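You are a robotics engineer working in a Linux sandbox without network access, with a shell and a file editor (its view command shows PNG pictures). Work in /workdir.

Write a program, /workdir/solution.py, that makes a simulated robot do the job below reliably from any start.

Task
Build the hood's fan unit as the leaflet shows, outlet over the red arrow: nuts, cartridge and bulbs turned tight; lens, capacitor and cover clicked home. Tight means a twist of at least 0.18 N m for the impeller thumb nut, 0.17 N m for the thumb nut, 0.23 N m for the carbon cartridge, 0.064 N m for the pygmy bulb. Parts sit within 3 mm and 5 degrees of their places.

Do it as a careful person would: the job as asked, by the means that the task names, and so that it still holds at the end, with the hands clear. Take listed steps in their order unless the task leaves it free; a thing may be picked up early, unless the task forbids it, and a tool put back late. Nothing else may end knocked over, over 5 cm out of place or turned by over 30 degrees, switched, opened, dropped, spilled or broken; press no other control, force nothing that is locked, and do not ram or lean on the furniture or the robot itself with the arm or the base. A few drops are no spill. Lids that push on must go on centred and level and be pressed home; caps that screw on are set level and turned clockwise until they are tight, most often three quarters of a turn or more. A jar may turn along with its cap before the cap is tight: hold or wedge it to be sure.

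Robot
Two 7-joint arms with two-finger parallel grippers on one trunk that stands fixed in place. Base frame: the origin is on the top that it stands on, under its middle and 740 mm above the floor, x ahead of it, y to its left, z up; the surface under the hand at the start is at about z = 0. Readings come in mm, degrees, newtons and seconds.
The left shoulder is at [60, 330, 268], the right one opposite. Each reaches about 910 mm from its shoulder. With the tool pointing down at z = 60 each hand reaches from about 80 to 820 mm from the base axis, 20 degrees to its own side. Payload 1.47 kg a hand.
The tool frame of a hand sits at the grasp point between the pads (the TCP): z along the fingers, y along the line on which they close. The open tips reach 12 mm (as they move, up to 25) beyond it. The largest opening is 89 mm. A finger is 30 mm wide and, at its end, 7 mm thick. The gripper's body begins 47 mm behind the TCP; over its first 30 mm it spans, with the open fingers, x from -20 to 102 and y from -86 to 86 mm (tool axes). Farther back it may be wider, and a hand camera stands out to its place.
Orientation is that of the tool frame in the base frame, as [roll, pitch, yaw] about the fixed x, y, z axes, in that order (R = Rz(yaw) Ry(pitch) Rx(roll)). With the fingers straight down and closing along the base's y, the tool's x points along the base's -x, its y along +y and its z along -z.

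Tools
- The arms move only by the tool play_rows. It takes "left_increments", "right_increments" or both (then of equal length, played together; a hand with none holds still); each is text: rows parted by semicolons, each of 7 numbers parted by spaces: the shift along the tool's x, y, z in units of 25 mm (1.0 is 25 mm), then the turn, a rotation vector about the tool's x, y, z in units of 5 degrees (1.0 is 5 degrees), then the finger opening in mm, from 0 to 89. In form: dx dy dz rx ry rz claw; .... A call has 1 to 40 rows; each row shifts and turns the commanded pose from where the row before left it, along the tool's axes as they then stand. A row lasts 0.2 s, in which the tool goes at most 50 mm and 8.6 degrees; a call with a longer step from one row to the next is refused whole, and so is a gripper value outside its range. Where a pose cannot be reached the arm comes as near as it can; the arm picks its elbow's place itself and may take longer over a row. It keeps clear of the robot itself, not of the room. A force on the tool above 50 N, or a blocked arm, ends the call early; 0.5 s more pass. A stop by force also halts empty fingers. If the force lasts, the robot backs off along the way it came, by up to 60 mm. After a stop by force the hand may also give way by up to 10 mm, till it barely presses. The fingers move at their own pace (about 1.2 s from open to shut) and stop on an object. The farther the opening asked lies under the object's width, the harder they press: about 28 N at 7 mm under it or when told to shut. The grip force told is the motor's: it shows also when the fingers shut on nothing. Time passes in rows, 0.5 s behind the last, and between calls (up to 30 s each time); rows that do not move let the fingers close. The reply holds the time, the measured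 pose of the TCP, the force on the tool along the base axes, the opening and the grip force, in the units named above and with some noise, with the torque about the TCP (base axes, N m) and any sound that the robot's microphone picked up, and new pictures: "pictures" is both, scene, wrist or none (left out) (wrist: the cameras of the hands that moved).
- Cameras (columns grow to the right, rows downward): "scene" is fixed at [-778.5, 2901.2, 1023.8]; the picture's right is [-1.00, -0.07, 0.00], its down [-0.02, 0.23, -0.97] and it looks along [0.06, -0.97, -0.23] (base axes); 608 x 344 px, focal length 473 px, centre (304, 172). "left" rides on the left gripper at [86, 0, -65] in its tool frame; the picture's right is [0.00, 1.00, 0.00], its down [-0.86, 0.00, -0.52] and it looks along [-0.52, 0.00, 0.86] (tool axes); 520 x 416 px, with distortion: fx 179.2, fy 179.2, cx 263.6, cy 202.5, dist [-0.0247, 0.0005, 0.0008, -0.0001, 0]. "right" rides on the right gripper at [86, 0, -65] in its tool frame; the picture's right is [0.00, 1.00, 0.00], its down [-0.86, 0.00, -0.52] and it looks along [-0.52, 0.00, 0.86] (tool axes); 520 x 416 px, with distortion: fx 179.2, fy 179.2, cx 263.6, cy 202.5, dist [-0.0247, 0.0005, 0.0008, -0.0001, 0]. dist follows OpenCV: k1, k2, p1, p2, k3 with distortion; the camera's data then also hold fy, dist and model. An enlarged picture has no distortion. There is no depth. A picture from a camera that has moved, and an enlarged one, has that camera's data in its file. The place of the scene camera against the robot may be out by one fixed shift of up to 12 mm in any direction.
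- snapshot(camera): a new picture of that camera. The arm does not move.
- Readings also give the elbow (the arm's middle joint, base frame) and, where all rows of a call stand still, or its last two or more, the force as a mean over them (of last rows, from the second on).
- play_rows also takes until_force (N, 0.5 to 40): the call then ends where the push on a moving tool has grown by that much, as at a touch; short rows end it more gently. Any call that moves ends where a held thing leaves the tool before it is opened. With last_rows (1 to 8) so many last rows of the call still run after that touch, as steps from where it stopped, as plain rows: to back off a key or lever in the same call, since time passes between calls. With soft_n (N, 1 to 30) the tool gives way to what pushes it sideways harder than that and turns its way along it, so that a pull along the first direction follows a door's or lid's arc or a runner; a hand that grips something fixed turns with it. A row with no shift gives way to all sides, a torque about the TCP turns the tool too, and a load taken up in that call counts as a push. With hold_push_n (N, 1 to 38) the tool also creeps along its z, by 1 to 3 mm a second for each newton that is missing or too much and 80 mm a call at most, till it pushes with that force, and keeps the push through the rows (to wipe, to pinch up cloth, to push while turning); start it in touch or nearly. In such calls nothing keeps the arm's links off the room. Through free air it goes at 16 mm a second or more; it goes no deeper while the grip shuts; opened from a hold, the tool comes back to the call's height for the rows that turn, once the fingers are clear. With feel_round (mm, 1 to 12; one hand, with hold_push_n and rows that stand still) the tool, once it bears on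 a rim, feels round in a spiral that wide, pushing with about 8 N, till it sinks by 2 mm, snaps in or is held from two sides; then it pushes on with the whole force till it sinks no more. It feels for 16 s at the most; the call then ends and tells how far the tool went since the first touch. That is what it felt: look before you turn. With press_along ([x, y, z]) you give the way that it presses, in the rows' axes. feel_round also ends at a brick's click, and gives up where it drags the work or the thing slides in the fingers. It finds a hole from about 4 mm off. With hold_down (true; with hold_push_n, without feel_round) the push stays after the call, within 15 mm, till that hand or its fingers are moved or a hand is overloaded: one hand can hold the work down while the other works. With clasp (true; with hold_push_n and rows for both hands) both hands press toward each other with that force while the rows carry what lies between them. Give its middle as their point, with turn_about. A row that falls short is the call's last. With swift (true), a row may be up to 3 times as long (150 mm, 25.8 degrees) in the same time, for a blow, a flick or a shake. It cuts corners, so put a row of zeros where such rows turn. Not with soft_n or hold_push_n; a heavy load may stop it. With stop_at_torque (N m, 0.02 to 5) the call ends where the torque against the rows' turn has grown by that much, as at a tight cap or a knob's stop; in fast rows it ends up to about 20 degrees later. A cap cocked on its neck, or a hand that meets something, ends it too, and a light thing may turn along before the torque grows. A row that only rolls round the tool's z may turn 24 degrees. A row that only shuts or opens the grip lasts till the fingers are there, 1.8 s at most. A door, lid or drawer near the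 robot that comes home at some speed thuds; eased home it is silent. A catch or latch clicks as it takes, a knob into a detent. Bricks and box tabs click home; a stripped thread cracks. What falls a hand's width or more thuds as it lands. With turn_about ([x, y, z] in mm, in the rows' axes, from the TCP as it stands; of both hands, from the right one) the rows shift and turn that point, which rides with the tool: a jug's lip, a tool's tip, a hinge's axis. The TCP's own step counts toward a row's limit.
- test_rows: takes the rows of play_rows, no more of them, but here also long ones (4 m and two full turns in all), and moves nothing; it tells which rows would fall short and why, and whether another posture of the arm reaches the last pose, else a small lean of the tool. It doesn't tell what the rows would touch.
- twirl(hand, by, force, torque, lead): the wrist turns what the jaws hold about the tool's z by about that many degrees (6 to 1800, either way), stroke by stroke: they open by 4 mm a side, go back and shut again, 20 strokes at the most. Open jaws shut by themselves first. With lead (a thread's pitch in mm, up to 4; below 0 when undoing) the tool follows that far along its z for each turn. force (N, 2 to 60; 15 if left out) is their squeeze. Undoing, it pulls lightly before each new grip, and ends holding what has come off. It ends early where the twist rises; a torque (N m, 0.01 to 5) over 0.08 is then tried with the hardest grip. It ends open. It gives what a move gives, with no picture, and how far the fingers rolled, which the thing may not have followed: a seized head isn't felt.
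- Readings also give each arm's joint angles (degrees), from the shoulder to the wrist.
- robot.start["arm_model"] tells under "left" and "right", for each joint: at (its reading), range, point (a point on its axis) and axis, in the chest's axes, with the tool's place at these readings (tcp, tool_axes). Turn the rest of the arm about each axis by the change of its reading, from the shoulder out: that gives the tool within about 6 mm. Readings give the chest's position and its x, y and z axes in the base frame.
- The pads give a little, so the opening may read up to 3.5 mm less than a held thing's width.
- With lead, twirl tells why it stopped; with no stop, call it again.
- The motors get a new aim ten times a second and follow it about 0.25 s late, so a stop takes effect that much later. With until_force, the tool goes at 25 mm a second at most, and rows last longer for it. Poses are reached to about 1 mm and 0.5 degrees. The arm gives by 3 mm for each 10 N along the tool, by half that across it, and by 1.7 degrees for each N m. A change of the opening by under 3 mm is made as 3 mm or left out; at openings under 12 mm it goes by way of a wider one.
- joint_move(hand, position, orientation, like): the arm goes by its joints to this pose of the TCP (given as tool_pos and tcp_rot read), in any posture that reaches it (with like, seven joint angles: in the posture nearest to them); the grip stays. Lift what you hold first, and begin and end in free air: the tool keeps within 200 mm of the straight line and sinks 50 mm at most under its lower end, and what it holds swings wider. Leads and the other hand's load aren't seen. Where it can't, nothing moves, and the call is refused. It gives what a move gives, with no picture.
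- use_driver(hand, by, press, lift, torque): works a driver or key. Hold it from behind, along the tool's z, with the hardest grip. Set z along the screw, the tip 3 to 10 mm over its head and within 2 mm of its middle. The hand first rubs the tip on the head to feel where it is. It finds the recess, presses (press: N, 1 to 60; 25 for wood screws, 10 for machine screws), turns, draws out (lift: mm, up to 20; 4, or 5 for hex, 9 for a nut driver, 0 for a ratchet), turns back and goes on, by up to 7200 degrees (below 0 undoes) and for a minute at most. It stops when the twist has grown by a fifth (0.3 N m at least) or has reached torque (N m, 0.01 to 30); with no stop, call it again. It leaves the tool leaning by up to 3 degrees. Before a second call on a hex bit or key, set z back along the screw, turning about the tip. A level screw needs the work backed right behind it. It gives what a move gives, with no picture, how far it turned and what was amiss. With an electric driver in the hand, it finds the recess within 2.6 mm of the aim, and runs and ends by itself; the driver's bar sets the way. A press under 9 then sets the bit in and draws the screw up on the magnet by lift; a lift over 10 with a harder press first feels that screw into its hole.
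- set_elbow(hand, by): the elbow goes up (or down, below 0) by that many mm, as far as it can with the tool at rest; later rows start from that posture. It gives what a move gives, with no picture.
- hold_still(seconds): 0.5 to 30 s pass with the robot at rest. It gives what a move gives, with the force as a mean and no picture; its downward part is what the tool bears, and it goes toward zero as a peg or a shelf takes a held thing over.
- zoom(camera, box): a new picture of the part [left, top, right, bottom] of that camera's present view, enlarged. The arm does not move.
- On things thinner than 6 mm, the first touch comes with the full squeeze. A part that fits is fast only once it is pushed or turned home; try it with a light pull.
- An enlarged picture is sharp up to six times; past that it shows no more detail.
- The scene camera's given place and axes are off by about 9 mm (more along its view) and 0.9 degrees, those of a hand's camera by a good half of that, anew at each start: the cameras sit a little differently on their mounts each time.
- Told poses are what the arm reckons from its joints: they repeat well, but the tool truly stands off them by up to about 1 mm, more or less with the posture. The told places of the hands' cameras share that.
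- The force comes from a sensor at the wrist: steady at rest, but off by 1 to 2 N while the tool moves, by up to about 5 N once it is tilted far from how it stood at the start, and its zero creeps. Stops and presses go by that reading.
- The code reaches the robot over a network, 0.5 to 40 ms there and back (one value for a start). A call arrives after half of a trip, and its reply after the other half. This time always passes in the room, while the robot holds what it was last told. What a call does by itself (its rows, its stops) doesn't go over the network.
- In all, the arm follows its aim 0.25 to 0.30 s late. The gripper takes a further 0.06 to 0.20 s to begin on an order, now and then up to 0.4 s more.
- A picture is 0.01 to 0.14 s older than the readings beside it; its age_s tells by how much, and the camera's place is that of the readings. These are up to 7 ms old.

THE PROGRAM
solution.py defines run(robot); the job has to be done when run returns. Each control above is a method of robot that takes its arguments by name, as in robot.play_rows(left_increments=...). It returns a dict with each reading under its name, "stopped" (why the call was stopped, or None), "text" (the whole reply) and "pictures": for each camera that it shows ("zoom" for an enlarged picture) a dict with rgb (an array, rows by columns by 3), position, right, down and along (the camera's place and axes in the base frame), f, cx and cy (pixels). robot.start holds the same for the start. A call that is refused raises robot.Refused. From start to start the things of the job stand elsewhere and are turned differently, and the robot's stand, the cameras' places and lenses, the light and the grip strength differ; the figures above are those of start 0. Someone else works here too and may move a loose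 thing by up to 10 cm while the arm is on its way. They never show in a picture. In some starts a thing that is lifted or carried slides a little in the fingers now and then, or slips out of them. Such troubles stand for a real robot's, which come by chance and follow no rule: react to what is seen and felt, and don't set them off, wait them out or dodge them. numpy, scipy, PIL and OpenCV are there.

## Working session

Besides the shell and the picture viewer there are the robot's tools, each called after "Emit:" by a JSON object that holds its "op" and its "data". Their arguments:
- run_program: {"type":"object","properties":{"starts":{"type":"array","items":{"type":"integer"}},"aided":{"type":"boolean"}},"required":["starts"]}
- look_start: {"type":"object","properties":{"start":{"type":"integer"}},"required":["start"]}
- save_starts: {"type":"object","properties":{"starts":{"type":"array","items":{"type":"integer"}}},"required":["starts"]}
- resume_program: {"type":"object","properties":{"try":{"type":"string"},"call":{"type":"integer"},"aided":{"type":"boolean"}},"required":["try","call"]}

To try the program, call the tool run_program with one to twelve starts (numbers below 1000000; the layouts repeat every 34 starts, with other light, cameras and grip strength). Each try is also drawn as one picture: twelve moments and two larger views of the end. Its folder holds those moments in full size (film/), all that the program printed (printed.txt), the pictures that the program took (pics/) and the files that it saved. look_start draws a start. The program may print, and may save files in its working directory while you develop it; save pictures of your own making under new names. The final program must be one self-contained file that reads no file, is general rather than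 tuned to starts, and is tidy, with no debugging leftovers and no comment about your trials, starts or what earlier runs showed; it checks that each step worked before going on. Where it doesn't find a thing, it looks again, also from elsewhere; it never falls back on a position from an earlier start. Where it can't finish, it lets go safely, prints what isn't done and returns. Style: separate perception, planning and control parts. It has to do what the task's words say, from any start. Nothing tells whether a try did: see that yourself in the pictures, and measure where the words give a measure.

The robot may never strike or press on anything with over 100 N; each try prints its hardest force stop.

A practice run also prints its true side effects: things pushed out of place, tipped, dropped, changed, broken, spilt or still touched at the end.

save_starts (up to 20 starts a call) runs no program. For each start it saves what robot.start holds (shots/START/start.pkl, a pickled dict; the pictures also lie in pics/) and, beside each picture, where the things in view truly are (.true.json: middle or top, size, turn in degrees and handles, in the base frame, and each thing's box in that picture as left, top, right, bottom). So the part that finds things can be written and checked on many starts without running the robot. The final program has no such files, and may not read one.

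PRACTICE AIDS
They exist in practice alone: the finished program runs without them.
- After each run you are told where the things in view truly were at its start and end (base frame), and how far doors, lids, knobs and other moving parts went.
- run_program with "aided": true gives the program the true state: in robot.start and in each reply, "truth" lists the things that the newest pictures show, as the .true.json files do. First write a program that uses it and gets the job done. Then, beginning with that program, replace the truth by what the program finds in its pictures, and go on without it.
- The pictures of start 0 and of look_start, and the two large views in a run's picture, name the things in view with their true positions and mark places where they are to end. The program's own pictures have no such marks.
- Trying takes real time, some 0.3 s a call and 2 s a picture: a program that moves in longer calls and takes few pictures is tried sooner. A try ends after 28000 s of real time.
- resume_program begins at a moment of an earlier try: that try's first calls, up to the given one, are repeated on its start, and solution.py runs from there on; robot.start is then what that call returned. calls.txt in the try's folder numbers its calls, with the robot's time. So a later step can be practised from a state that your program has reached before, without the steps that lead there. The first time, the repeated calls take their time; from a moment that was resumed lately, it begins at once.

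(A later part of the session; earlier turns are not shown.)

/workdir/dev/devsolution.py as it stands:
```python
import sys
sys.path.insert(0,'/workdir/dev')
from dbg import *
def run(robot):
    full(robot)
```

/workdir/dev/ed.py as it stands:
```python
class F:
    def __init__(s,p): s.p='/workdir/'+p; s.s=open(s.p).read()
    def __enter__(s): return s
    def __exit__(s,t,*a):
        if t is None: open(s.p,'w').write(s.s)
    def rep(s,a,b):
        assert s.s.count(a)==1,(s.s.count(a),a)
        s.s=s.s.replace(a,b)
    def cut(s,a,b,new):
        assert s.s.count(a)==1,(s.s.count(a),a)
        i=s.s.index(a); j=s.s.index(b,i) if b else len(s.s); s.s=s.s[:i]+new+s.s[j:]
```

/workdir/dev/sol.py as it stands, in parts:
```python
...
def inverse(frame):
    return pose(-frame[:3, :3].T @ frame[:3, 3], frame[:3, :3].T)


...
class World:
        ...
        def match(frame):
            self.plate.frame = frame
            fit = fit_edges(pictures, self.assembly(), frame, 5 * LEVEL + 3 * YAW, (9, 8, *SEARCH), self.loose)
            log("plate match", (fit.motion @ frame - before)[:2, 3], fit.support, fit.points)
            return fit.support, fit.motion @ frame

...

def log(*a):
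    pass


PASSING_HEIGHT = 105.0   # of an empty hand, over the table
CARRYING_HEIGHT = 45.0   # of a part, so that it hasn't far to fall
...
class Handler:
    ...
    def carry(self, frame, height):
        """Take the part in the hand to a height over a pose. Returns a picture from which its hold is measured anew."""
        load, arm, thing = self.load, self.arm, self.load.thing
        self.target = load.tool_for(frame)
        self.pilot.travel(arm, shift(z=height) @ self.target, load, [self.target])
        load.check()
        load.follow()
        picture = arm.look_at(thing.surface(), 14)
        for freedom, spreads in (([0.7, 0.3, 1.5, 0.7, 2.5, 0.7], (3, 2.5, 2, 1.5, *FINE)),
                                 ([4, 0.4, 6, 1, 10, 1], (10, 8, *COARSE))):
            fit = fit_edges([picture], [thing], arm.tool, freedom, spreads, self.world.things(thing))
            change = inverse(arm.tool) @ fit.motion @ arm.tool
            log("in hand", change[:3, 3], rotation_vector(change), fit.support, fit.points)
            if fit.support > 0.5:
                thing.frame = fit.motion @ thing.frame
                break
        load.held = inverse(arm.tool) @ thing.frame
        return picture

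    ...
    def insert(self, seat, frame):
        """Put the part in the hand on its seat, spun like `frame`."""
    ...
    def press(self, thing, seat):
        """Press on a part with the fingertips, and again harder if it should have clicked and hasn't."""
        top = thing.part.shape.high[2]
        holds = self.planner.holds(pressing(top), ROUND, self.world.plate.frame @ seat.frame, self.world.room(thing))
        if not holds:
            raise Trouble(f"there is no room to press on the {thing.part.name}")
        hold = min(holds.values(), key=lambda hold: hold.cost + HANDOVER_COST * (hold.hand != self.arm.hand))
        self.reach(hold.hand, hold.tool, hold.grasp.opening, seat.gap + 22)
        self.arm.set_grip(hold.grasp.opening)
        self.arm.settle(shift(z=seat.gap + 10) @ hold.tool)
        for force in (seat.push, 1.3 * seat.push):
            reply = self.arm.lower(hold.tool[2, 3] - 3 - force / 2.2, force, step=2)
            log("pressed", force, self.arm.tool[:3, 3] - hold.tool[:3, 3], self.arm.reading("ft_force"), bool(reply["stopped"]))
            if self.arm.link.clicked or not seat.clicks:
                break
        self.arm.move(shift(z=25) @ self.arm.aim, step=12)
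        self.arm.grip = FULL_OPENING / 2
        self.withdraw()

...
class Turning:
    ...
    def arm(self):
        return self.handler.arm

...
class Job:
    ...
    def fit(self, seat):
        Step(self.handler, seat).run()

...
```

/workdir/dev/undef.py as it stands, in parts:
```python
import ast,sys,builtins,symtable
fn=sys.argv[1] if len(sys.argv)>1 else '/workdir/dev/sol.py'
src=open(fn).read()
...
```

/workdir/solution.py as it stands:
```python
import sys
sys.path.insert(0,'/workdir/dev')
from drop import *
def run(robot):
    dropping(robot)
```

```bash
cd /workdir; ls runs | tail -32 | tr '\n' ' '; grep -l "slipped" runs/*/printed.txt; for r in 034_start102 034_start125 034_start134; do echo == $r; grep -n -B8 -A6 "slipped\|STOPPED.*le" runs/$r/printed.txt | cut -c1-170 | head -50; done
```

```text
027_start66 027_start67 028_start2 028_start3 028_start5 028_start7 029_start7 030_start8 031_start100 031_start68 031_start69 031_start71 031_start73 031_start75 031_start78 031_start91 032_start100 033_start75 034_start102 034_start113 034_start119 034_start125 034_start126 034_start131 034_start133 034_start134 035_start134 036_start125 037_start4 037_start6 037_start8 037_start9 runs/031_start71/printed.txt
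== 034_start102
10-[91 108] REFUSED joint_move was refused: it found no way there; nothing moved
11-[96 120] confirm grommet [-0.34  0.26] 0.976 85 0.045
12-[98 124] confirm grommet [-0.16 -0.6 ] 0.988 85 0.045
13-[100 128] gripped [0.42 0.59 0.09] 15.5 17.8 15.4 [ 0.3  0.5 -0.1]
14-[101 128] confirm grommet [-0.24 -0.85] 0.875 48 0.311
15-[105 133] in hand [-0.23  0.03  0.32] [-0.03  1.17  0.  ] 0.816 49
16-[106 133] plate [-1.25 -1.    0.06] [-0.    0.    0.22] 0.966 668
17-[108 135] pushed 3 [ 0.35 -0.13 19.35] [0.8 0.4 1.2]
18:[109 138] STOPPED stopped in row 3 (left hand): it sank and bears again, or is held from two sides; the commanded pose is now the measured one
19-[110 139] pushed 8 [ 0.25  0.37 13.25] [ 0.8 -0.2  1.2]
20:[111 145] STOPPED stopped in row 3 (left hand): it sank and bears again, or is held from two sides; the commanded pose is now the measured one
21-[112 146] pushed 8 [-0.15  0.27 12.15] [0.  0.5 0.8]
22-[116 148] in hand [-0.23  0.02 -0.95] [-0.07 -1.28  0.02] 0.857 56
23-[117 148] plate [0.16 0.24 0.23] [ 0.   -0.   -0.01] 0.956 655
24-[119 151] pushed 3 [-0.09 -0.09 15.8 ] [1.2 0.3 0.4]
25-[120 152] pushed 8 [-0.39  0.11 12.7 ] [0.8 0.7 0.4]
26:[121 157] STOPPED stopped in row 3 (left hand): it sank and bears again, or is held from two sides; the commanded pose is now the measured one
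27-[122 158] pushed 8 [-0.79  0.71 11.4 ] [0.4 0.  1.2]
28-[126 161] in hand [ 0.19  0.05 -0.2 ] [-0.09 -0.76  0.01] 0.904 52
29-[127 161] plate [-0.14 -0.12 -0.04] [-0.    0.    0.01] 0.96 657
30-[129 164] pushed 3 [-0.61  0.78 12.59] [0.9 0.3 0.5]
31-[130 165] pushed 8 [-0.71  0.58 11.59] [-0.1 -0.1  0.8]
32:[131 172] STOPPED stopped in row 3 (left hand): it sank and bears again, or is held from two sides; the commanded pose is now the measured one
33-[132 173] pushed 8 [-1.21  0.88  8.09] [ 1.  -0.2 -1.4]
34-[137 183] no glide True
35-[137 183] REFUSED joint_move was refused: it found no way there; nothing moved
36-[144 196] pressed 8.0 [ 0.22  0.16 -0.48] [-0.2 -0.7  0.2] True
37-[147 199] on guide 0 [ 0.37  1.36 -0.73] 0.936 47
38-[147 199] fitted grommet 1 True True [ 0.37  1.36 -0.73]
--
41-[149 204] REFUSED joint_move was refused: it found no way there; nothing moved
42-[154 216] confirm grommet [-0.19  0.28] 1.0 85 0.052
43-[157 221] confirm grommet [-0.43 -0.43] 0.976 85 0.082
44-[159 224] gripped [ 1.06  0.41 -0.91] 15.5 17.8 14.6 [0.2 0.5 0.2]
45-[160 224] confirm grommet [ 0.02 -1.29] 0.938 48 0.485
46-[164 231] in hand [-0.15  0.05 -0.11] [-0.12  1.12  0.02] 0.854 48
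47-[165 231] plate [0.   0.26 0.04] [-0.    0.    0.01] 0.926 731
48-[168 235] pushed 3 [ 0.59 -0.19 19.41] [1.2 0.3 0.5]
49:[169 238] STOPPED stopped in row 3 (left hand): it sank and bears again, or is held from two sides; the commanded pose is now the measured one
50-[170 240] pushed 8 [-0.41  0.91 10.71] [0.9 0.6 0.6]
51:[171 246] STOPPED stopped in row 3 (left hand): it sank and bears again, or is held from two sides; the commanded pose is now the measured one
52-[172 247] pushed 8 [-0.81  0.81  8.51] [0.7 0.5 0.9]
53-[177 257] no glide True
54-[177 257] REFUSED joint_move was refused: it found no way there; nothing moved
55-[184 271] pressed 8.0 [-0.08  0.05 -0.53] [-0.3 -0.4  0.3] True
56-[187 274] on guide 0 [ 0.38  1.02 -1.32] 0.935 46
57-[187 274] fitted grommet 2 True True [ 0.38  1.02 -1.32]
--
60-[189 279] REFUSED joint_move was refused: it found no way there; nothing moved
61-[194 294] confirm grommet [ 0.12 -0.04] 1.0 84 0.0
== 034_start125
14-[114 135] == grommet 1 left 0 0.327 0.406 True
15-[117 147] confirm grommet [ 0.93 -0.11] 0.976 85 0.0
16-[119 151] confirm grommet [ 0.25 -0.14] 0.953 85 0.007
17-[121 154] gripped [-0.05 -0.   -0.2 ] 15.0 17.8 15.0 [0.1 0.1 0.2]
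18-[122 154] confirm grommet [ 0.9 -0.5] 0.667 45 0.075
19-[127 166] in hand [-0.5   0.14  0.46] [-0.15  1.27 -0.02] 0.652 46
20-[128 166] plate [-1.57  0.08  0.59] [0.   0.   0.62] 0.905 937
21-[131 170] pushed 3 [-0.17 -0.46 18.63] [0.  0.2 1. ]
22:[132 175] STOPPED stopped in row 3 (left hand): it sank and bears again, or is held from two sides; the commanded pose is now the measured one
23-[133 176] pushed 8 [ 1.93  0.74 -1.77] [-0.7  0.4  3.6]
24-[136 179] on guide 0 [0.18 0.04 0.64] 0.891 64
25-[136 179] fitted grommet 1 True True [0.18 0.04 0.64]
26-[136 179] #### SAVED before grommet 2 real 345 cpu 50 mem 340
27-[136 179] == grommet 2 left 3 3.674 3.484 True
28-[139 189] confirm grommet [-0.25  0.58] 0.964 84 0.06
29-[143 195] confirm grommet [ 0.14 -0.17] 0.976 84 0.082
30-[145 198] gripped [-0.57  0.19 -0.21] 15.7 17.8 15.7 [0.2 0.  0.5]
31-[146 198] confirm grommet [-1.39 -0.62] 0.667 48 0.097
32-[149 202] HEARD ['heard: thud']
33:[149 202] STOPPED stopped in row 8 (left hand): the held thing left the tool; the commanded pose is now the measured one
34-grommet 2: the left arm did not get through: stopped in row 8 (left hand): the held thing left the tool; the commanded pose is now the measured one
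35-[162 209] plate match [-0.37  0.51] 0.965 3040
36-[168 212] confirm bulb holder [1.19 0.4 ] 0.94 316 0.093
37-[168 212] confirm motor [0.75 0.42] 0.872 397 0.073
38-[168 212] sighted []
39-[168 212] sighted []
--
41-[168 212] == grommet 2 left 2 4.429 3.577 True
42-[171 223] confirm grommet [-0.08  0.03] 0.988 81 0.0
43-[173 226] confirm grommet [0.05 0.21] 0.953 85 0.007
44-[175 230] gripped [ 0.03  0.09 -0.31] 15.0 17.8 12.9 [0.3 0.3 0.5]
45-[176 230] confirm grommet [-0.8  -0.29] 0.717 46 0.075
46-[180 235] in hand [-0.34 -0.13  0.36] [ 0.21 -1.32  0.04] 0.733 45
47-[181 235] plate [ 0.55  0.16 -0.46] [0.   0.   0.04] 0.95 868
48-[183 238] pushed 3 [ 0.28  0.27 18.05] [ 0.3  0.2 -0.5]
49:[184 244] STOPPED stopped in row 3 (left hand): it sank and bears again, or is held from two sides; the commanded pose is now the measured one
50-[185 246] pushed 8 [ 0.28 -1.13 -0.75] [0.4 0.7 0.2]
51-[188 248] on guide 0 [-0.6  -0.18  0.8 ] 0.939 49
52-[188 248] fitted grommet 2 True True [-0.6  -0.18  0.8 ]
53-[188 248] #### SAVED before grommet 3 real 444 cpu 61 mem 340
54-[188 248] == grommet 3 right 0 0.003 0.025 True
55-[191 258] no glide True
--
98-While clearing away: the right arm did not get through: out of reach
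99-[258 340] test_rows (row 1: the arm would meet the robot's body; short by 40.0 mm and 0.0 degrees; another posture of the arm reaches the last pose)
100-[258 340] no glide False
101-While clearing away: the right arm did not get through: out of reach
102-[261 343] test_rows (row 1: the arm would meet the robot's body; short by 37.0 mm and 0.0 degrees; another posture of the arm reaches the last pose)
103-[261 343] no glide False
104-[262 343] REFUSED joint_move was refused: it found no way there; nothing moved
== 034_start134
17-[120 155] no glide True
18-[124 165] confirm grommet [ 1.71 -0.04] 1.0 84 0.0
19-[126 168] confirm grommet [ 0.21 -0.26] 0.988 84 0.0
20-[128 172] gripped [-0.67  0.12 -0.2 ] 15.2 17.8 13.1 [ 0.1  0.2 -0.2]
21-[129 172] confirm grommet [ 0.39 -0.18] 0.804 46 0.065
22-[133 181] in hand [0.13 0.12 0.64] [-0.24  1.17 -0.01] 0.818 44
23-[134 181] plate [0.82 1.68 0.75] [0.   0.   0.02] 0.946 907
24-[136 184] pushed 3 [ 0.22  0.99 18.42] [0.  0.1 0.5]
25:[137 190] STOPPED stopped in row 3 (left hand): it sank and bears again, or is held from two sides; the commanded pose is now the measured one
26-[138 191] pushed 8 [-2.38  0.29 -1.88] [-0.1  0.7  2.3]
27-[141 194] on guide 0 [-0.09  0.62  0.18] 0.978 45
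28-[141 194] fitted grommet 1 True True [-0.09  0.62  0.18]
29-[141 194] #### SAVED before grommet 2 real 361 cpu 49 mem 323
30-[141 194] == grommet 2 left 1 0.0 0.24 True
31-[144 201] confirm grommet [-0.04 -1.02] 1.0 85 0.03
32-[147 205] confirm grommet [0.29 0.17] 0.988 85 0.067
33-[149 209] gripped [-0.58  0.04 -0.1 ] 15.6 17.8 13.0 [ 0.1  0.1 -0.3]
34-[150 209] confirm grommet [ 0.21 -1.15] 0.878 49 0.426
35-[154 219] in hand [-0.13 -0.13 -0.63] [ 0.38 -0.11  0.01] 0.826 46
36-[155 219] plate [ 0.11  0.15 -0.37] [0.   0.   0.16] 0.953 987
37-[158 222] pushed 3 [ 0.32  0.7  18.97] [-0.2  0.5  0.4]
38:[159 226] STOPPED stopped in row 3 (left hand): it sank and bears again, or is held from two sides; the commanded pose is now the measured one
39-[160 227] pushed 8 [ 0.12  1.6  -0.53] [0.  1.9 4.1]
40-[163 230] on guide 0 [-0.34  0.4  -0.88] 1.0 41
41-[163 230] fitted grommet 2 True True [-0.34  0.4  -0.88]
42-[163 230] #### SAVED before grommet 3 real 415 cpu 54 mem 323
43-[163 230] == grommet 3 right 1 0.001 6.057 True
44-[166 242] no glide True
--
59-[193 298] no glide True
60-[197 305] confirm motor [0.11 0.74] 0.77 361 0.058
61-[199 308] confirm motor [0.09 0.1 ] 0.699 359 0.066
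62-[201 312] gripped [-0.11 -0.12  0.03] 52.8 52.2 23.7 [-0.4 -0.5 -0.4]
63-[202 312] confirm motor [0.53 0.13] 0.643 359 0.038
64-[206 319] in hand [ 1.13  0.92 -1.35] [ 0.45 -1.04  0.02] 0.684 354
65-[207 319] plate [ 1.55 -0.58  0.62] [0.   0.   0.24] 0.896 1178
66-[211 324] pushed 3 [-0.04 -0.16 11.12] [ 0.4 -0.2 -4.9]
67:[212 327] STOPPED stopped in row 3 (left hand): it sank and bears again, or is held from two sides; the commanded pose is now the measured one
68-[213 328] pushed 8 [-0.04  0.64  0.52] [-1.   3.5  3.1]
69-[216 331] on guide 0 [-0.16  0.71 -0.12] 0.789 331
70-[216 331] fitted motor True True [-0.16  0.71 -0.12]
71-[216 331] #### SAVED before impeller real 570 cpu 64 mem 323
72-[216 331] == impeller left 0 0.173 0.002 True
73-[219 340] confirm impeller [-0.01 -0.24] 0.888 312 0.04
--
91-[247 382] fitted impeller True True [ 0.33  0.67 -0.3 ]
92-[247 382] #### SAVED before impeller nut real 651 cpu 78 mem 323
93-[247 382] == impeller nut left 1 2.685 2.568 True
94-[250 391] confirm impeller nut [ 0.56 -0.43] 0.876 105 0.0
95-[254 396] confirm impeller nut [ 0.06 -0.01] 0.928 111 0.0
```

```bash
cd /workdir; grep -h "DROPPED\|TRUTH\|SKIPPED\|Not done\|built" runs/037_start8/printed.txt runs/037_start9/printed.txt | cut -c1-130; cat dev/drop.py
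```

```text
[106 125] DROPPED grommet 1 [364.5 -73.4 105.9] holding False
[142 160] TRUTH [([248.0, 89.0, 5.0], -14.0, 0, [0.0, 9.0])] hand [363.94 -73.23  83.7 ]
[193 249] TRUTH [([248.0, 89.0, 5.0], -14.0, 0, [0.0, 9.0])] hand [246.12  85.55  18.5 ]
[256 359] DROPPED grommet 2 [235.5 -12.3  91.9] holding False
[293 400] TRUTH [([363.0, -74.0, 17.0], -145.0, 0, [12.0, 21.0])] hand [234.61 -13.27  69.3 ]
[322 451] TRUTH [([397.0, 275.0, 9.0], 62.0, 90, [-4.0, 21.0])] hand [400.13 275.08   4.5 ]
[322 451] SKIPPED grommet 2 the grommet 2 couldn't be fitted
[378 516] TRUTH [([397.0, 275.0, 9.0], 62.0, 90, [-4.0, 21.0])] hand [397.92 275.97  12.4 ]
[378 516] SKIPPED grommet 3 the grommet 3 couldn't be fitted
[390 551] DROPPED motor [327.2 -79.  150.2] holding False
[430 604] TRUTH [([372.0, 67.0, 30.0], -105.0, 0, [0.0, 60.0])] hand [322.63 -71.45 143.5 ]
[501 731] TRUTH [([332.0, -77.0, 48.0], -83.0, 10, [12.0, 83.0])] hand [336.   -74.81  50.48]
[571 848] TRUTH [([320.0, -86.0, 45.0], 156.0, 10, [7.0, 84.0])] hand [336.9  -76.08  51.44]
[591 904] SKIPPED motor the motor couldn't be fitted
[605 928] DROPPED impeller [346.6 -29.  178.1] holding False
[639 964] TRUTH [([426.0, 67.0, 25.0], -134.0, 8, [-2.0, 53.0])] hand [305.21  -1.95 158.77]
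[681 1050] TRUTH [([426.0, 67.0, 25.0], -134.0, 8, [-2.0, 53.0])] hand [426.35  68.08  24.85]
[706 1133] SKIPPED impeller the impeller couldn't be fitted
[725 1167] DROPPED impeller nut [315.6 -51.  176.2] holding False
[763 1212] TRUTH [([368.0, 115.0, 12.0], -69.0, 73, [-10.0, 33.0])] hand [314.07 -50.97 148.25]
[818 1301] TRUTH [([368.0, 115.0, 12.0], -69.0, 73, [-10.0, 33.0])] hand [365.65 116.    13.55]
[846 1364] SKIPPED impeller nut the impeller nut couldn't be fitted
[864 1391] DROPPED housing [357.4   6.3 219.8] holding False
[902 1442] TRUTH [([408.0, 68.0, 53.0], -107.0, 4, [0.0, 105.0])] hand [331.72 -75.77 177.86]
[1070 1798] TRUTH [([307.0, 162.0, 45.0], 43.0, 0, [0.0, 90.0])] hand [306.96 163.04  45.  ]
[1110 1920] SKIPPED housing the housing couldn't be fitted
[1136 1964] DROPPED guard [327.4 -79.1 164.4] holding False
[1168 1984] TRUTH [([410.0, -118.0, 61.0], -57.0, 4, [41.0, 81.0])] hand [327.7  -77.61 142.6 ]
[1204 2039] TRUTH [([410.0, -118.0, 61.0], -57.0, 4, [41.0, 81.0])] hand [ 409.16 -118.2    44.6 ]
[1225 2101] SKIPPED guard the guard couldn't be fitted
[1243 2141] DROPPED thumb nut 1 [322.  -35.9 183.4] holding False
[1279 2176] TRUTH [([556.0, -65.0, 12.0], -92.0, 90, [-3.0, 27.0])] hand [321.42 -35.91 163.2 ]
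[1446 2400] TRUTH [([556.0, -65.0, 12.0], -92.0, 90, [-3.0, 27.0])] hand [559.26 -64.37   8.4 ]
[1446 2400] SKIPPED thumb nut 2 the thumb nut 2 couldn't be fitted
[1458 2431] DROPPED cartridge [334.  -90.4 204.1] holding False
[1497 2478] TRUTH [([429.0, -196.0, 42.0], -50.0, 24, [-8.0, 93.0])] hand [333.92 -90.38 173.05]
[1540 2560] TRUTH [([429.0, -196.0, 42.0], -50.0, 24, [-8.0, 93.0])] hand [ 419.64 -200.75   13.43]
[1568 2633] SKIPPED cartridge the cartridge couldn't be fitted
[1621 2723] DROPPED bulb 1 [ 338.2 -295.9  214.3] holding False
[1653 2746] TRUTH [([334.0, -225.0, 33.0], -166.0, 90, [16.0, 50.0])] hand [ 334.62 -287.77  188.85]
[1710 2834] TRUTH [([334.0, -225.0, 33.0], -166.0, 90, [16.0, 50.0])] hand [ 221.1  -230.79   23.12]
[1790 2998] DROPPED bulb 2 [ 399.2 -224.4  139.4] holding False
[1833 3050] TRUTH [([457.0, -228.0, 13.0], 5.0, 90, [-4.0, 30.0])] hand [ 385.72 -229.3   114.55]
[1923 3224] DROPPED cover [261.  -47.  204.5] holding False
[1961 3273] TRUTH [([537.0, -49.0, 33.0], 178.0, 5, [20.0, 47.0])] hand [274.6  -63.65 184.69]
[2056 3376] TRUTH [([537.0, -49.0, 33.0], 178.0, 5, [20.0, 47.0])] hand [274.6  -63.65 184.69]
[2151 3481] TRUTH [([537.0, -49.0, 33.0], 178.0, 5, [20.0, 47.0])] hand [274.6  -63.65 184.69]
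[2224 3549] SKIPPED cover the cover couldn't be fitted
[2269 3635] DROPPED capacitor [ 269.6 -118.4  229.1] holding False
[2307 3678] TRUTH [([315.0, -58.0, 116.0], 144.0, 78, [94.0, 137.0])] hand [ 263.11 -112.66  201.87]
[2402 3776] TRUTH [([315.0, -58.0, 116.0], 144.0, 78, [94.0, 137.0])] hand [ 263.11 -112.66  201.87]
[2425 3812] TRUTH [([315.0, -58.0, 116.0], 144.0, 78, [94.0, 137.0])] hand [303.05 -70.3  141.3 ]
[2497 3876] SKIPPED capacitor the capacitor couldn't be fitted
[2514 3907] DROPPED lens [ 400.2 -228.1  155.6] holding False
[2546 3934] TRUTH [([433.0, -356.0, 25.0], -82.0, 90, [0.0, 50.0])] hand [ 344.36 -234.17  127.5 ]
Not done: grommet 2, grommet 3, motor, impeller, impeller nut, housing, guard, thumb nut 2, cartridge, cover, capacitor
[106 130] DROPPED grommet 1 [299.8 -44.7  96.8] holding False
[140 159] TRUTH [([202.0, -25.0, 5.0], 84.0, 0, [0.0, 9.0])] hand [300.23 -43.4   74.11]
[181 234] DROPPED grommet 2 [ 195.6 -135.1  126.4] holding False
[220 281] TRUTH [([88.0, -34.0, 5.0], -100.0, 0, [0.0, 9.0])] hand [ 195.65 -135.46  104.3 ]
[301 395] TRUTH [([139.0, -294.0, 5.0], 140.0, 0, [0.0, 9.0])] hand [ 139.45 -293.3     4.67]
[301 395] SKIPPED grommet 3 the grommet 3 couldn't be fitted
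[315 430] DROPPED motor [349.2 -31.2 176.1] holding False
[353 475] TRUTH [([314.0, 23.0, 42.0], -164.0, 0, [12.0, 72.0])] hand [342.73 -24.98 170.02]
[427 613] TRUTH [([365.0, -77.0, 48.0], 150.0, 9, [12.0, 83.0])] hand [380.28 -64.41  53.63]
[466 710] DROPPED impeller [307.3 119.2 176.4] holding False
[508 759] TRUTH [([257.0, 98.0, 18.0], -87.0, 0, [0.0, 36.0])] hand [350.37 143.44 157.56]
[587 918] TRUTH [([367.0, -73.0, 76.0], -4.0, 9, [46.0, 105.0])] hand [367.87 -69.68  75.83]
[691 1158] TRUTH [([367.0, -73.0, 75.0], 157.0, 9, [48.0, 103.0])] hand [368.05 -71.11  77.73]
[725 1279] SKIPPED impeller the impeller couldn't be fitted
[744 1317] DROPPED impeller nut [352.5 -42.4 165.8] holding False
[781 1358] TRUTH [([299.0, 34.0, 25.0], 156.0, 94, [9.0, 41.0])] hand [351.58 -42.61 140.85]
[821 1421] TRUTH [([299.0, 34.0, 25.0], 156.0, 94, [9.0, 41.0])] hand [299.29  35.14  24.65]
[821 1421] SKIPPED impeller nut the impeller nut couldn't be fitted
[835 1462] DROPPED housing [410.7  13.8 217.6] holding False
[873 1514] TRUTH [([441.0, 46.0, 54.0], -77.0, 4, [-1.0, 109.0])] hand [377.24 -65.78 176.28]
[911 1609] DROPPED guard [369.2 -72.  180.1] holding False
[945 1645] TRUTH [([243.0, -199.0, 32.0], 79.0, 8, [5.0, 58.0])] hand [369.59 -72.89 158.7 ]
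[979 1723] DROPPED thumb nut 1 [337.4 -11.7 179.8] holding False
[1020 1774] TRUTH [([233.0, -90.0, 21.0], -106.0, 0, [12.0, 29.0])] hand [336.52 -12.5  156.7 ]
[1107 1954] DROPPED thumb nut 2 [ 371.8 -153.5  160.7] holding False
[1139 1978] TRUTH [([360.0, -172.0, 21.0], 92.0, 180, [12.0, 29.0])] hand [ 371.01 -153.59  141.3 ]
[1175 2020] TRUTH [([360.0, -172.0, 21.0], 92.0, 180, [12.0, 29.0])] hand [ 360.84 -171.48   20.4 ]
[1175 2020] SKIPPED thumb nut 2 the thumb nut 2 couldn't be fitted
[1188 2053] DROPPED cartridge [384.8 -97.7 199.3] holding False
[1224 2097] TRUTH [([470.0, -241.0, 32.0], -106.0, 167, [-3.0, 68.0])] hand [384.27 -96.69 168.75]
[1260 2144] TRUTH [([470.0, -241.0, 32.0], -106.0, 167, [-3.0, 68.0])] hand [ 472.72 -241.25   22.8 ]
[1260 2144] SKIPPED cartridge the cartridge couldn't be fitted
[1273 2189] DROPPED bulb 1 [ 341.9 -240.    97.9] holding False
[1305 2218] TRUTH [([300.0, -140.0, 25.0], 120.0, 90, [11.0, 39.0])] hand [ 337.68 -221.81   78.99]
[1423 2388] TRUTH [([463.0, 381.0, 13.0], -25.0, 90, [0.0, 26.0])] hand [464.14 381.87  13.  ]
[1423 2388] SKIPPED bulb 2 the bulb 2 couldn't be fitted
[1436 2420] DROPPED cover [327.8 -65.  174.3] holding False
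[1475 2468] TRUTH [([370.0, -85.0, 125.0], -164.0, 31, [106.0, 144.0])] hand [329.01 -58.87 156.75]
[1515 2526] TRUTH [([370.0, -85.0, 125.0], -164.0, 31, [106.0, 144.0])] hand [370.51 -83.54 121.3 ]
[1515 2526] SKIPPED cover the cover couldn't be fitted
[1572 2572] TRUTH [([524.0, -287.0, 12.0], 95.0, 90, [-5.0, 29.0])] hand [ 512.41 -242.17   12.4 ]
[1578 2590] SKIPPED capacitor the capacitor couldn't be fitted
[1616 2673] DROPPED lens [ 245.4 -151.2  298. ] holding False
[1651 2705] TRUTH [([138.0, -198.0, 25.0], 166.0, 90, [0.0, 50.0])] hand [ 270.54 -170.35  239.58]
Not done: grommet 3, impeller, impeller nut, thumb nut 2, cartridge, bulb 2, cover, capacitor
"""practice only: let parts fall on purpose, to exercise the recovery"""
from dbg import *
import dbg, random
CFG={'seats':None,'frac':(0.45,1.0),'cur':None,'done':set()}
_go=sol.Arm.go
def go(self,*path,**k):
    seat=CFG['cur']
    if k.get('step')==35 and len(path)>3 and seat and seat.name not in CFG['done'] and (CFG['seats'] is None or seat.name in CFG['seats']) and CFG['step'].at_plate:
        CFG['done'].add(seat.name)
        rows=self.rows(path,35,8.0); marks=np.cumsum([np.linalg.norm((self.aim[:3,:3]@r[:3])[:2]) for r in rows])*25
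        back=CFG['rng'].uniform(*CFG['back'])
        pos=[]; a=self.aim
        for r in rows: a=a@twist(np.r_[r[:3]*25,r[3:]*5]); pos.append(a[:2,3])
        d=np.linalg.norm(np.array(pos)-pos[-1],axis=1)
        n=max(2,int(np.argmax(d<back+60)))
        grip=self.grip; txt=[]
        rows=(rows+[np.zeros(6)]*3)[:n+5]
        if n>34: self.play(rows[:n-30]); rows=rows[n-30:]; n=30
        for i,r in enumerate(rows): txt.append(' '.join('%.6f'%v for v in (*r,grip if i<n else min(self.width+5,89))))
        self.link.call('play_rows',**{self.hand+'_increments':';'.join(txt)})
        self.aim=self.tool; self.set_grip(grip)
        log('DROPPED',seat.name,self.tool[:3,3],'holding',self.holding())
        raise Trouble('dropped on purpose')
    return _go(self,*path,**k)
sol.Arm.go=go
_init=sol.Step.__init__
def init(self,handler,seat): _init(self,handler,seat); CFG['cur']=seat; CFG['step']=self
sol.Step.__init__=init
_ff=sol.World.find_fallen
def ff(self,pictures,place,part):
    L=CFG['step'].pilot.link; name=[k for k,v in NAMES.items() if v is part][0]
    tr=sorted([t for t in TRUTH.values() if t['name']==name],key=lambda t:math.dist(t['centre'][:2],place[:2]))[:1]
    log('TRUTH',[(t['centre'],t['yaw'],t['tilt'],t['foot_top_z']) for t in tr],'hand',place)
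    ids={id(v):k for k,v in dbg._ids().items()}
    class P(pickle.Pickler):
        def persistent_id(self,o): return ids.get(id(o))
    P(open('fall_%d.pkl'%CALLS[0],'wb')).dump((self,pictures,place,part,tr))
    t0=time.process_time(); S=SAVE[0]; SAVE[0]=False
    _ff(self,pictures,place,part); SAVE[0]=S
    TRUTH.clear()
    log('search took',time.process_time()-t0)
sol.World.find_fallen=ff
TRUTH={}
_call=sol.Link.call
def call(self,tool,**k):
    r=_call(self,tool,**k)
    t=r.get('truth')
    if t and tool=='zoom':
        for x in (t['things'] if isinstance(t,dict) else t): TRUTH[x['name'],*x['centre']]=x
    elif tool=='play_rows' and any(a.holding() for a in CFG['step'].pilot.arms.values()) if CFG.get('step') else False: TRUTH.clear()
    return r
sol.Link.call=call
_jf=sol.Job.fit
def jf(self,seat):
    if CFG.get('skip') and seat.name in CFG['skip']: return
    try: _jf(self,seat)
    except Trouble as e:
        log('SKIPPED',seat.name,e)
        try: self.handler.make_safe()
        except Trouble: pass
sol.Job.fit=jf
def dropping(robot,seats=None,back=(0,170),until=None,skip=(),patience=4):
    CFG.update(seats=seats,back=back,skip=skip,rng=random.Random(int(abs(robot.start['pictures']['left']['f'])*1000)))
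    sol.PATIENCE=patience
    full(robot,until)
```

```bash
cd /workdir; for f in $(grep -l "left the tool\|slipped out" runs/0[0-3]*/printed.txt | grep -v 037); do echo == $f; grep -B5 -A1 "STOPPED.*left the tool\|slipped out" $f | cut -c1-150 | head -24; done; head -c 1500 runs/034_start102/calls.txt; ls runs/034_start102 | head -20
```

```text
== runs/031_start71/printed.txt
[203 249] gripped [-0.88 -0.95 -0.12] 16.7 17.8 8.0 [0.3 0.1 0.5]
[204 249] confirm grommet [-0.15  0.03] 0.457 35 0.042
[208 252] in hand [-0.17 -0.02 -0.67] [-0.02 -0.84 -0.  ] 0.423 52
[208 252] in hand [-0.57  0.12  2.71] [-0.24 -8.59  0.02] 0.538 52
[209 252] plate [ 0.09  0.16 -0.32] [ 0.  0. -0.] 0.981 1277
[211 256] STOPPED stopped in row 7 (left hand): the held thing left the tool; the commanded pose is now the measured one
[211 256] pushed 4 False [ 0.33 -0.33 10.25] [ 0.3  0.4 -0.2]
grommet 2: the grommet slipped out
[218 260] confirm cover [ 3.12 -0.11] 1.0 123 None
== runs/034_start102/printed.txt
[372 594] REFUSED joint_move was refused: it found no way there; nothing moved
[377 602] confirm guard [-0.17  1.03] 0.926 326 0.025
[380 606] confirm guard [ 0.07 -0.18] 0.936 282 0.0
[382 610] gripped [-0.91 -0.05 -0.02] 23.8 23.8 27.6 [-0.4  0.3 -0.3]
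[383 610] confirm guard [-0.37 -0.  ] 0.922 244 0.0
[386 615] STOPPED stopped in row 12 (right hand): the held thing left the tool; the commanded pose is now the measured one
guard: the right arm did not get through: stopped in row 12 (right hand): the held thing left the tool; the commanded pose is now the measured one
== runs/034_start125/printed.txt
[139 189] confirm grommet [-0.25  0.58] 0.964 84 0.06
[143 195] confirm grommet [ 0.14 -0.17] 0.976 84 0.082
[145 198] gripped [-0.57  0.19 -0.21] 15.7 17.8 15.7 [0.2 0.  0.5]
[146 198] confirm grommet [-1.39 -0.62] 0.667 48 0.097
[149 202] HEARD ['heard: thud']
[149 202] STOPPED stopped in row 8 (left hand): the held thing left the tool; the commanded pose is now the measured one
grommet 2: the left arm did not get through: stopped in row 8 (left hand): the held thing left the tool; the commanded pose is now the measured one
--
While clearing away: the right arm did not get through: out of reach
[261 343] test_rows (row 1: the arm would meet the robot's body; short by 37.0 mm and 0.0 degrees; another posture of the arm reaches the last pose)
[261 343] no glide False
[262 343] REFUSED joint_move was refused: it found no way there; nothing moved
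[263 347] HEARD ['heard: thud']
[263 347] STOPPED stopped (right hand): the held thing left the tool; the commanded pose is now the measured one
While clearing away: the right arm was stopped: stopped (right hand): the held thing left the tool; the commanded pose is now the measured one
== runs/034_start134/printed.txt
[250 391] confirm impeller nut [ 0.56 -0.43] 0.876 105 0.0
[254 396] confirm impeller nut [ 0.06 -0.01] 0.928 111 0.0
[256 400] gripped [0.52 0.62 0.02] 25.6 25.2 22.9 [ 0.1 -0.1  0.7]
[257 400] confirm impeller nut [0.37 0.62] 0.977 87 0.009
[260 407] HEARD ['heard: thud']
[260 407] STOPPED stopped in row 25 (left hand): the held thing left the tool; the commanded pose is now the measured one
impeller nut: the left arm did not get through: stopped in row 25 (left hand): the held thing left the tool; the commanded pose is now the measured on
1 3.4 s joint_move
2 7.8 s joint_move
3 8.7 s play_rows
4 8.8 s zoom
5 8.8 s zoom
6 8.8 s zoom
7 8.9 s zoom
8 10.8 s play_rows
9 10.9 s zoom
10 10.9 s zoom
11 10.9 s zoom
12 11.0 s zoom
13 12.9 s play_rows
14 13.0 s zoom
15 13.0 s zoom
16 13.1 s zoom
17 13.1 s zoom
18 17.9 s joint_move
19 21.3 s joint_move
20 23.0 s play_rows
21 23.0 s zoom
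22 23.1 s zoom
23 23.1 s zoom
24 23.1 s zoom
25 25.1 s play_rows
26 25.1 s zoom
27 25.1 s zoom
28 25.2 s zoom
29 25.2 s zoom
30 27.2 s play_rows
31 27.2 s zoom
32 27.2 s zoom
33 27.3 s zoom
34 27.3 s zoom
35 29.3 s play_rows
36 29.3 s zoom
37 29.4 s zoom
38 29.4 s zoom
39 29.4 s zoom
40 36.8 s test_rows
41 39.3 s play_rows
42 39.4 s zoom
43 40.7 s play_rows
44 40.7 s zoom
45 40.8 s zoom
46 40.8 s zoom
47 40.9 s zoom
48 43.6 s play_rows
49 43.6 s zoom
50 43.7 s zoom
51 43.7 s zoom
52 43.8 s zoom
53 46.5 s play_rows
54 46.5 s zoom
55 46.6 s zoom
56 46.6 s zoom
57 46.7 s zoom
58 49.4 s play_rows
59 49.5 s zoom
60 49.5 s zoom
61 49.5 s zoom
62 49.6 s zoom
63 51.7 s test_rows
64 53.0 s play_rows
65 57.1 s joint_move
66 66.7 s joint_move
67 66.7 s test_rows
68 67.8 s play_rows
69 67.8 s zoom
70 69.2 s play_rows
71 69.2 s zoom
72 69.3 s zoom
73 69.3 s zoom
74 69.3 s zoom
75 72.1 s play_rows
76 72.1 s zoom
77 72.2 s zoom
78 72.2 s zoom
79 72.2 s zoom
80 75.0 s play_rows
81 75.0 s zoom
82 75.1 s zoom
83 75.1 s zoom
84 75.2 s zoom
85 77.9 s play_rows
86 77.9 s zoom
87 78.0 s zoom
88 78.0 s zoom
89 78.0 s zoom
90 107.0 s test_rows
91 108.5 s play_rowcalls.txt
f_c0096_001_grommet.jpg
f_c0098_002_grommet.jpg
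f_c0101_003_grommet.jpg
f_c0105_004_grommet.jpg
f_c0106_005_plate.jpg
f_c0106_006_plate.jpg
f_c0116_007_grommet.jpg
f_c0117_008_plate.jpg
f_c0117_009_plate.jpg
f_c0126_010_grommet.jpg
f_c0127_011_plate.jpg
f_c0127_012_plate.jpg
f_c0147_013_grommet.jpg
f_c0154_014_grommet.jpg
f_c0157_015_grommet.jpg
f_c0160_016_grommet.jpg
f_c0164_017_grommet.jpg
f_c0165_018_plate.jpg
f_c0165_019_plate.jpg
```

```bash
cd /workdir; cat > dev/build.py <<'EOF'
import glob,sys,re,ast
s=''.join(open(f).read() for f in sorted(glob.glob('/workdir/src/?_*.py')))
open('/workdir/dev/sol.py','w').write(s)
def strip(s):
    s=s.replace('def log(*a):\n    pass\n\n\n','')
    out=[]
    for line in s.split('\n'):
        if re.match(r'\s*(if .*: )?log\(',line) or line.endswith('# log'): continue
        out.append(re.sub(r'\b\w+ = (.*?)  # keep$',r'\1',line))
    s='\n'.join(out); ast.parse(s); assert not re.search(r'(?<![\w.])log\(',s)
    return s
t=strip(s); open('/workdir/dev/final.py','w').write(t)
if 'final' in sys.argv: open('/workdir/solution.py','w').write(t)
EOF
python - <<'EOF'
import sys; sys.path.insert(0,'/workdir/dev')
from ed import F
with F('src/h_job.py') as f:
    f.rep('''            change = inverse(arm.tool) @ fit.motion @ arm.tool\n''','''            change = inverse(arm.tool) @ fit.motion @ arm.tool  # log\n''')
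    f.rep('''force / 2.2, force, step=2)\n''','''force / 2.2, force, step=2)  # keep\n''')
EOF
python dev/build.py; cat dev/undef.py | head -40; awk 'length>125{print FILENAME": "FNR": "length}' dev/final.py; wc dev/final.py; head -30 dev/final.py; grep -n "force / 2.2" dev/final.py
```

```text
import ast,sys,builtins,symtable
fn=sys.argv[1] if len(sys.argv)>1 else '/workdir/dev/sol.py'
src=open(fn).read()
top=symtable.symtable(src,fn,'exec')
g={s.get_name() for s in top.get_symbols() if s.is_assigned() or s.is_imported() or s.is_namespace()}|set(dir(builtins))
used=set()
def walk(t):
    for s in t.get_symbols():
        if s.is_referenced():
            if s.is_global() or t is top:
                used.add(s.get_name())
                if s.get_name() not in g: print('UNDEF',t.get_name(),s.get_name())
        if t.get_type()=='function' and s.is_local() and not s.is_referenced() and not s.is_parameter() and s.get_name() not in('_','.0'):
            if not any(s.get_name() in [x.get_name() for x in c.get_symbols()] for c in t.get_children()): print('unused local',t.get_name(),s.get_name())
    for c in t.get_children(): walk(c)
walk(top)
print('unused globals',sorted({s.get_name() for s in top.get_symbols() if s.is_assigned() or s.is_imported() or s.is_namespace()}-used))
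tree=ast.parse(src)
attrs={n.attr for n in ast.walk(tree) if isinstance(n,ast.Attribute) and isinstance(n.ctx,ast.Load)}
defs={n.name for c in ast.walk(tree) if isinstance(c,ast.ClassDef) for n in c.body if isinstance(n,ast.FunctionDef)}
print('unused methods',sorted(d for d in defs-attrs if not d.startswith('__')))
stores={n.attr for n in ast.walk(tree) if isinstance(n,ast.Attribute) and isinstance(n.ctx,ast.Store)}
print('unread attrs',sorted(stores-attrs))
fields={n.target.id for c in ast.walk(tree) if isinstance(c,ast.ClassDef) for n in c.body if isinstance(n,ast.AnnAssign)}
print('unread fields',sorted(fields-attrs))
selfattrs={n.attr for n in ast.walk(tree) if isinstance(n,ast.Attribute) and isinstance(n.value,(ast.Name,ast.Attribute)) and (getattr(n.value,'id',None) in('self','arm','handler','pilot','world','planner','seat','load','hold','grasp','thing','part') or getattr(n.value,'attr',None) in ('arm','handler','pilot','world','planner','seat','load','hold','grasp','thing','part'))}
print('unknown attrs',sorted(selfattrs-defs-stores-fields))
print('long lines',[i+1 for i,l in enumerate(src.split('\n')) if len(l)>125 and 'log(' not in l])
dev/final.py: 481: 128
dev/final.py: 765: 126
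dev/final.py: 897: 131
dev/final.py: 1386: 126
dev/final.py: 1443: 128
  2297  13366 114882 dev/final.py
import itertools
import math
from collections import Counter
from dataclasses import dataclass, field
from functools import cached_property, lru_cache, partial

import cv2
import numpy as np
from scipy import ndimage
from scipy.spatial import ConvexHull, cKDTree
from scipy.spatial.transform import Rotation

# =============================================================================
# Geometry: poses (4 x 4 matrices; mm and degrees) and solids
# =============================================================================

X, Y, Z = np.eye(3)


def unit(v):
    v = np.asarray(v, float)
    return v / np.maximum(np.linalg.norm(v, axis=-1, keepdims=True), 1e-12)


def wrap(angle, period=360.0):
    return (angle + period / 2) % period - period / 2


def pose(position=(0, 0, 0), rotation=None):
    result = np.eye(4)
2014:            self.arm.lower(hold.tool[2, 3] - 3 - force / 2.2, force, step=2)
```

```bash
cd /workdir; cp dev/devsolution.py solution.py; rm -f runs/037_start*/f_c*.jpg; df -h /workdir | tail -1
```

```text
/dev/vda        252G  6.2G   75G   8% /
```

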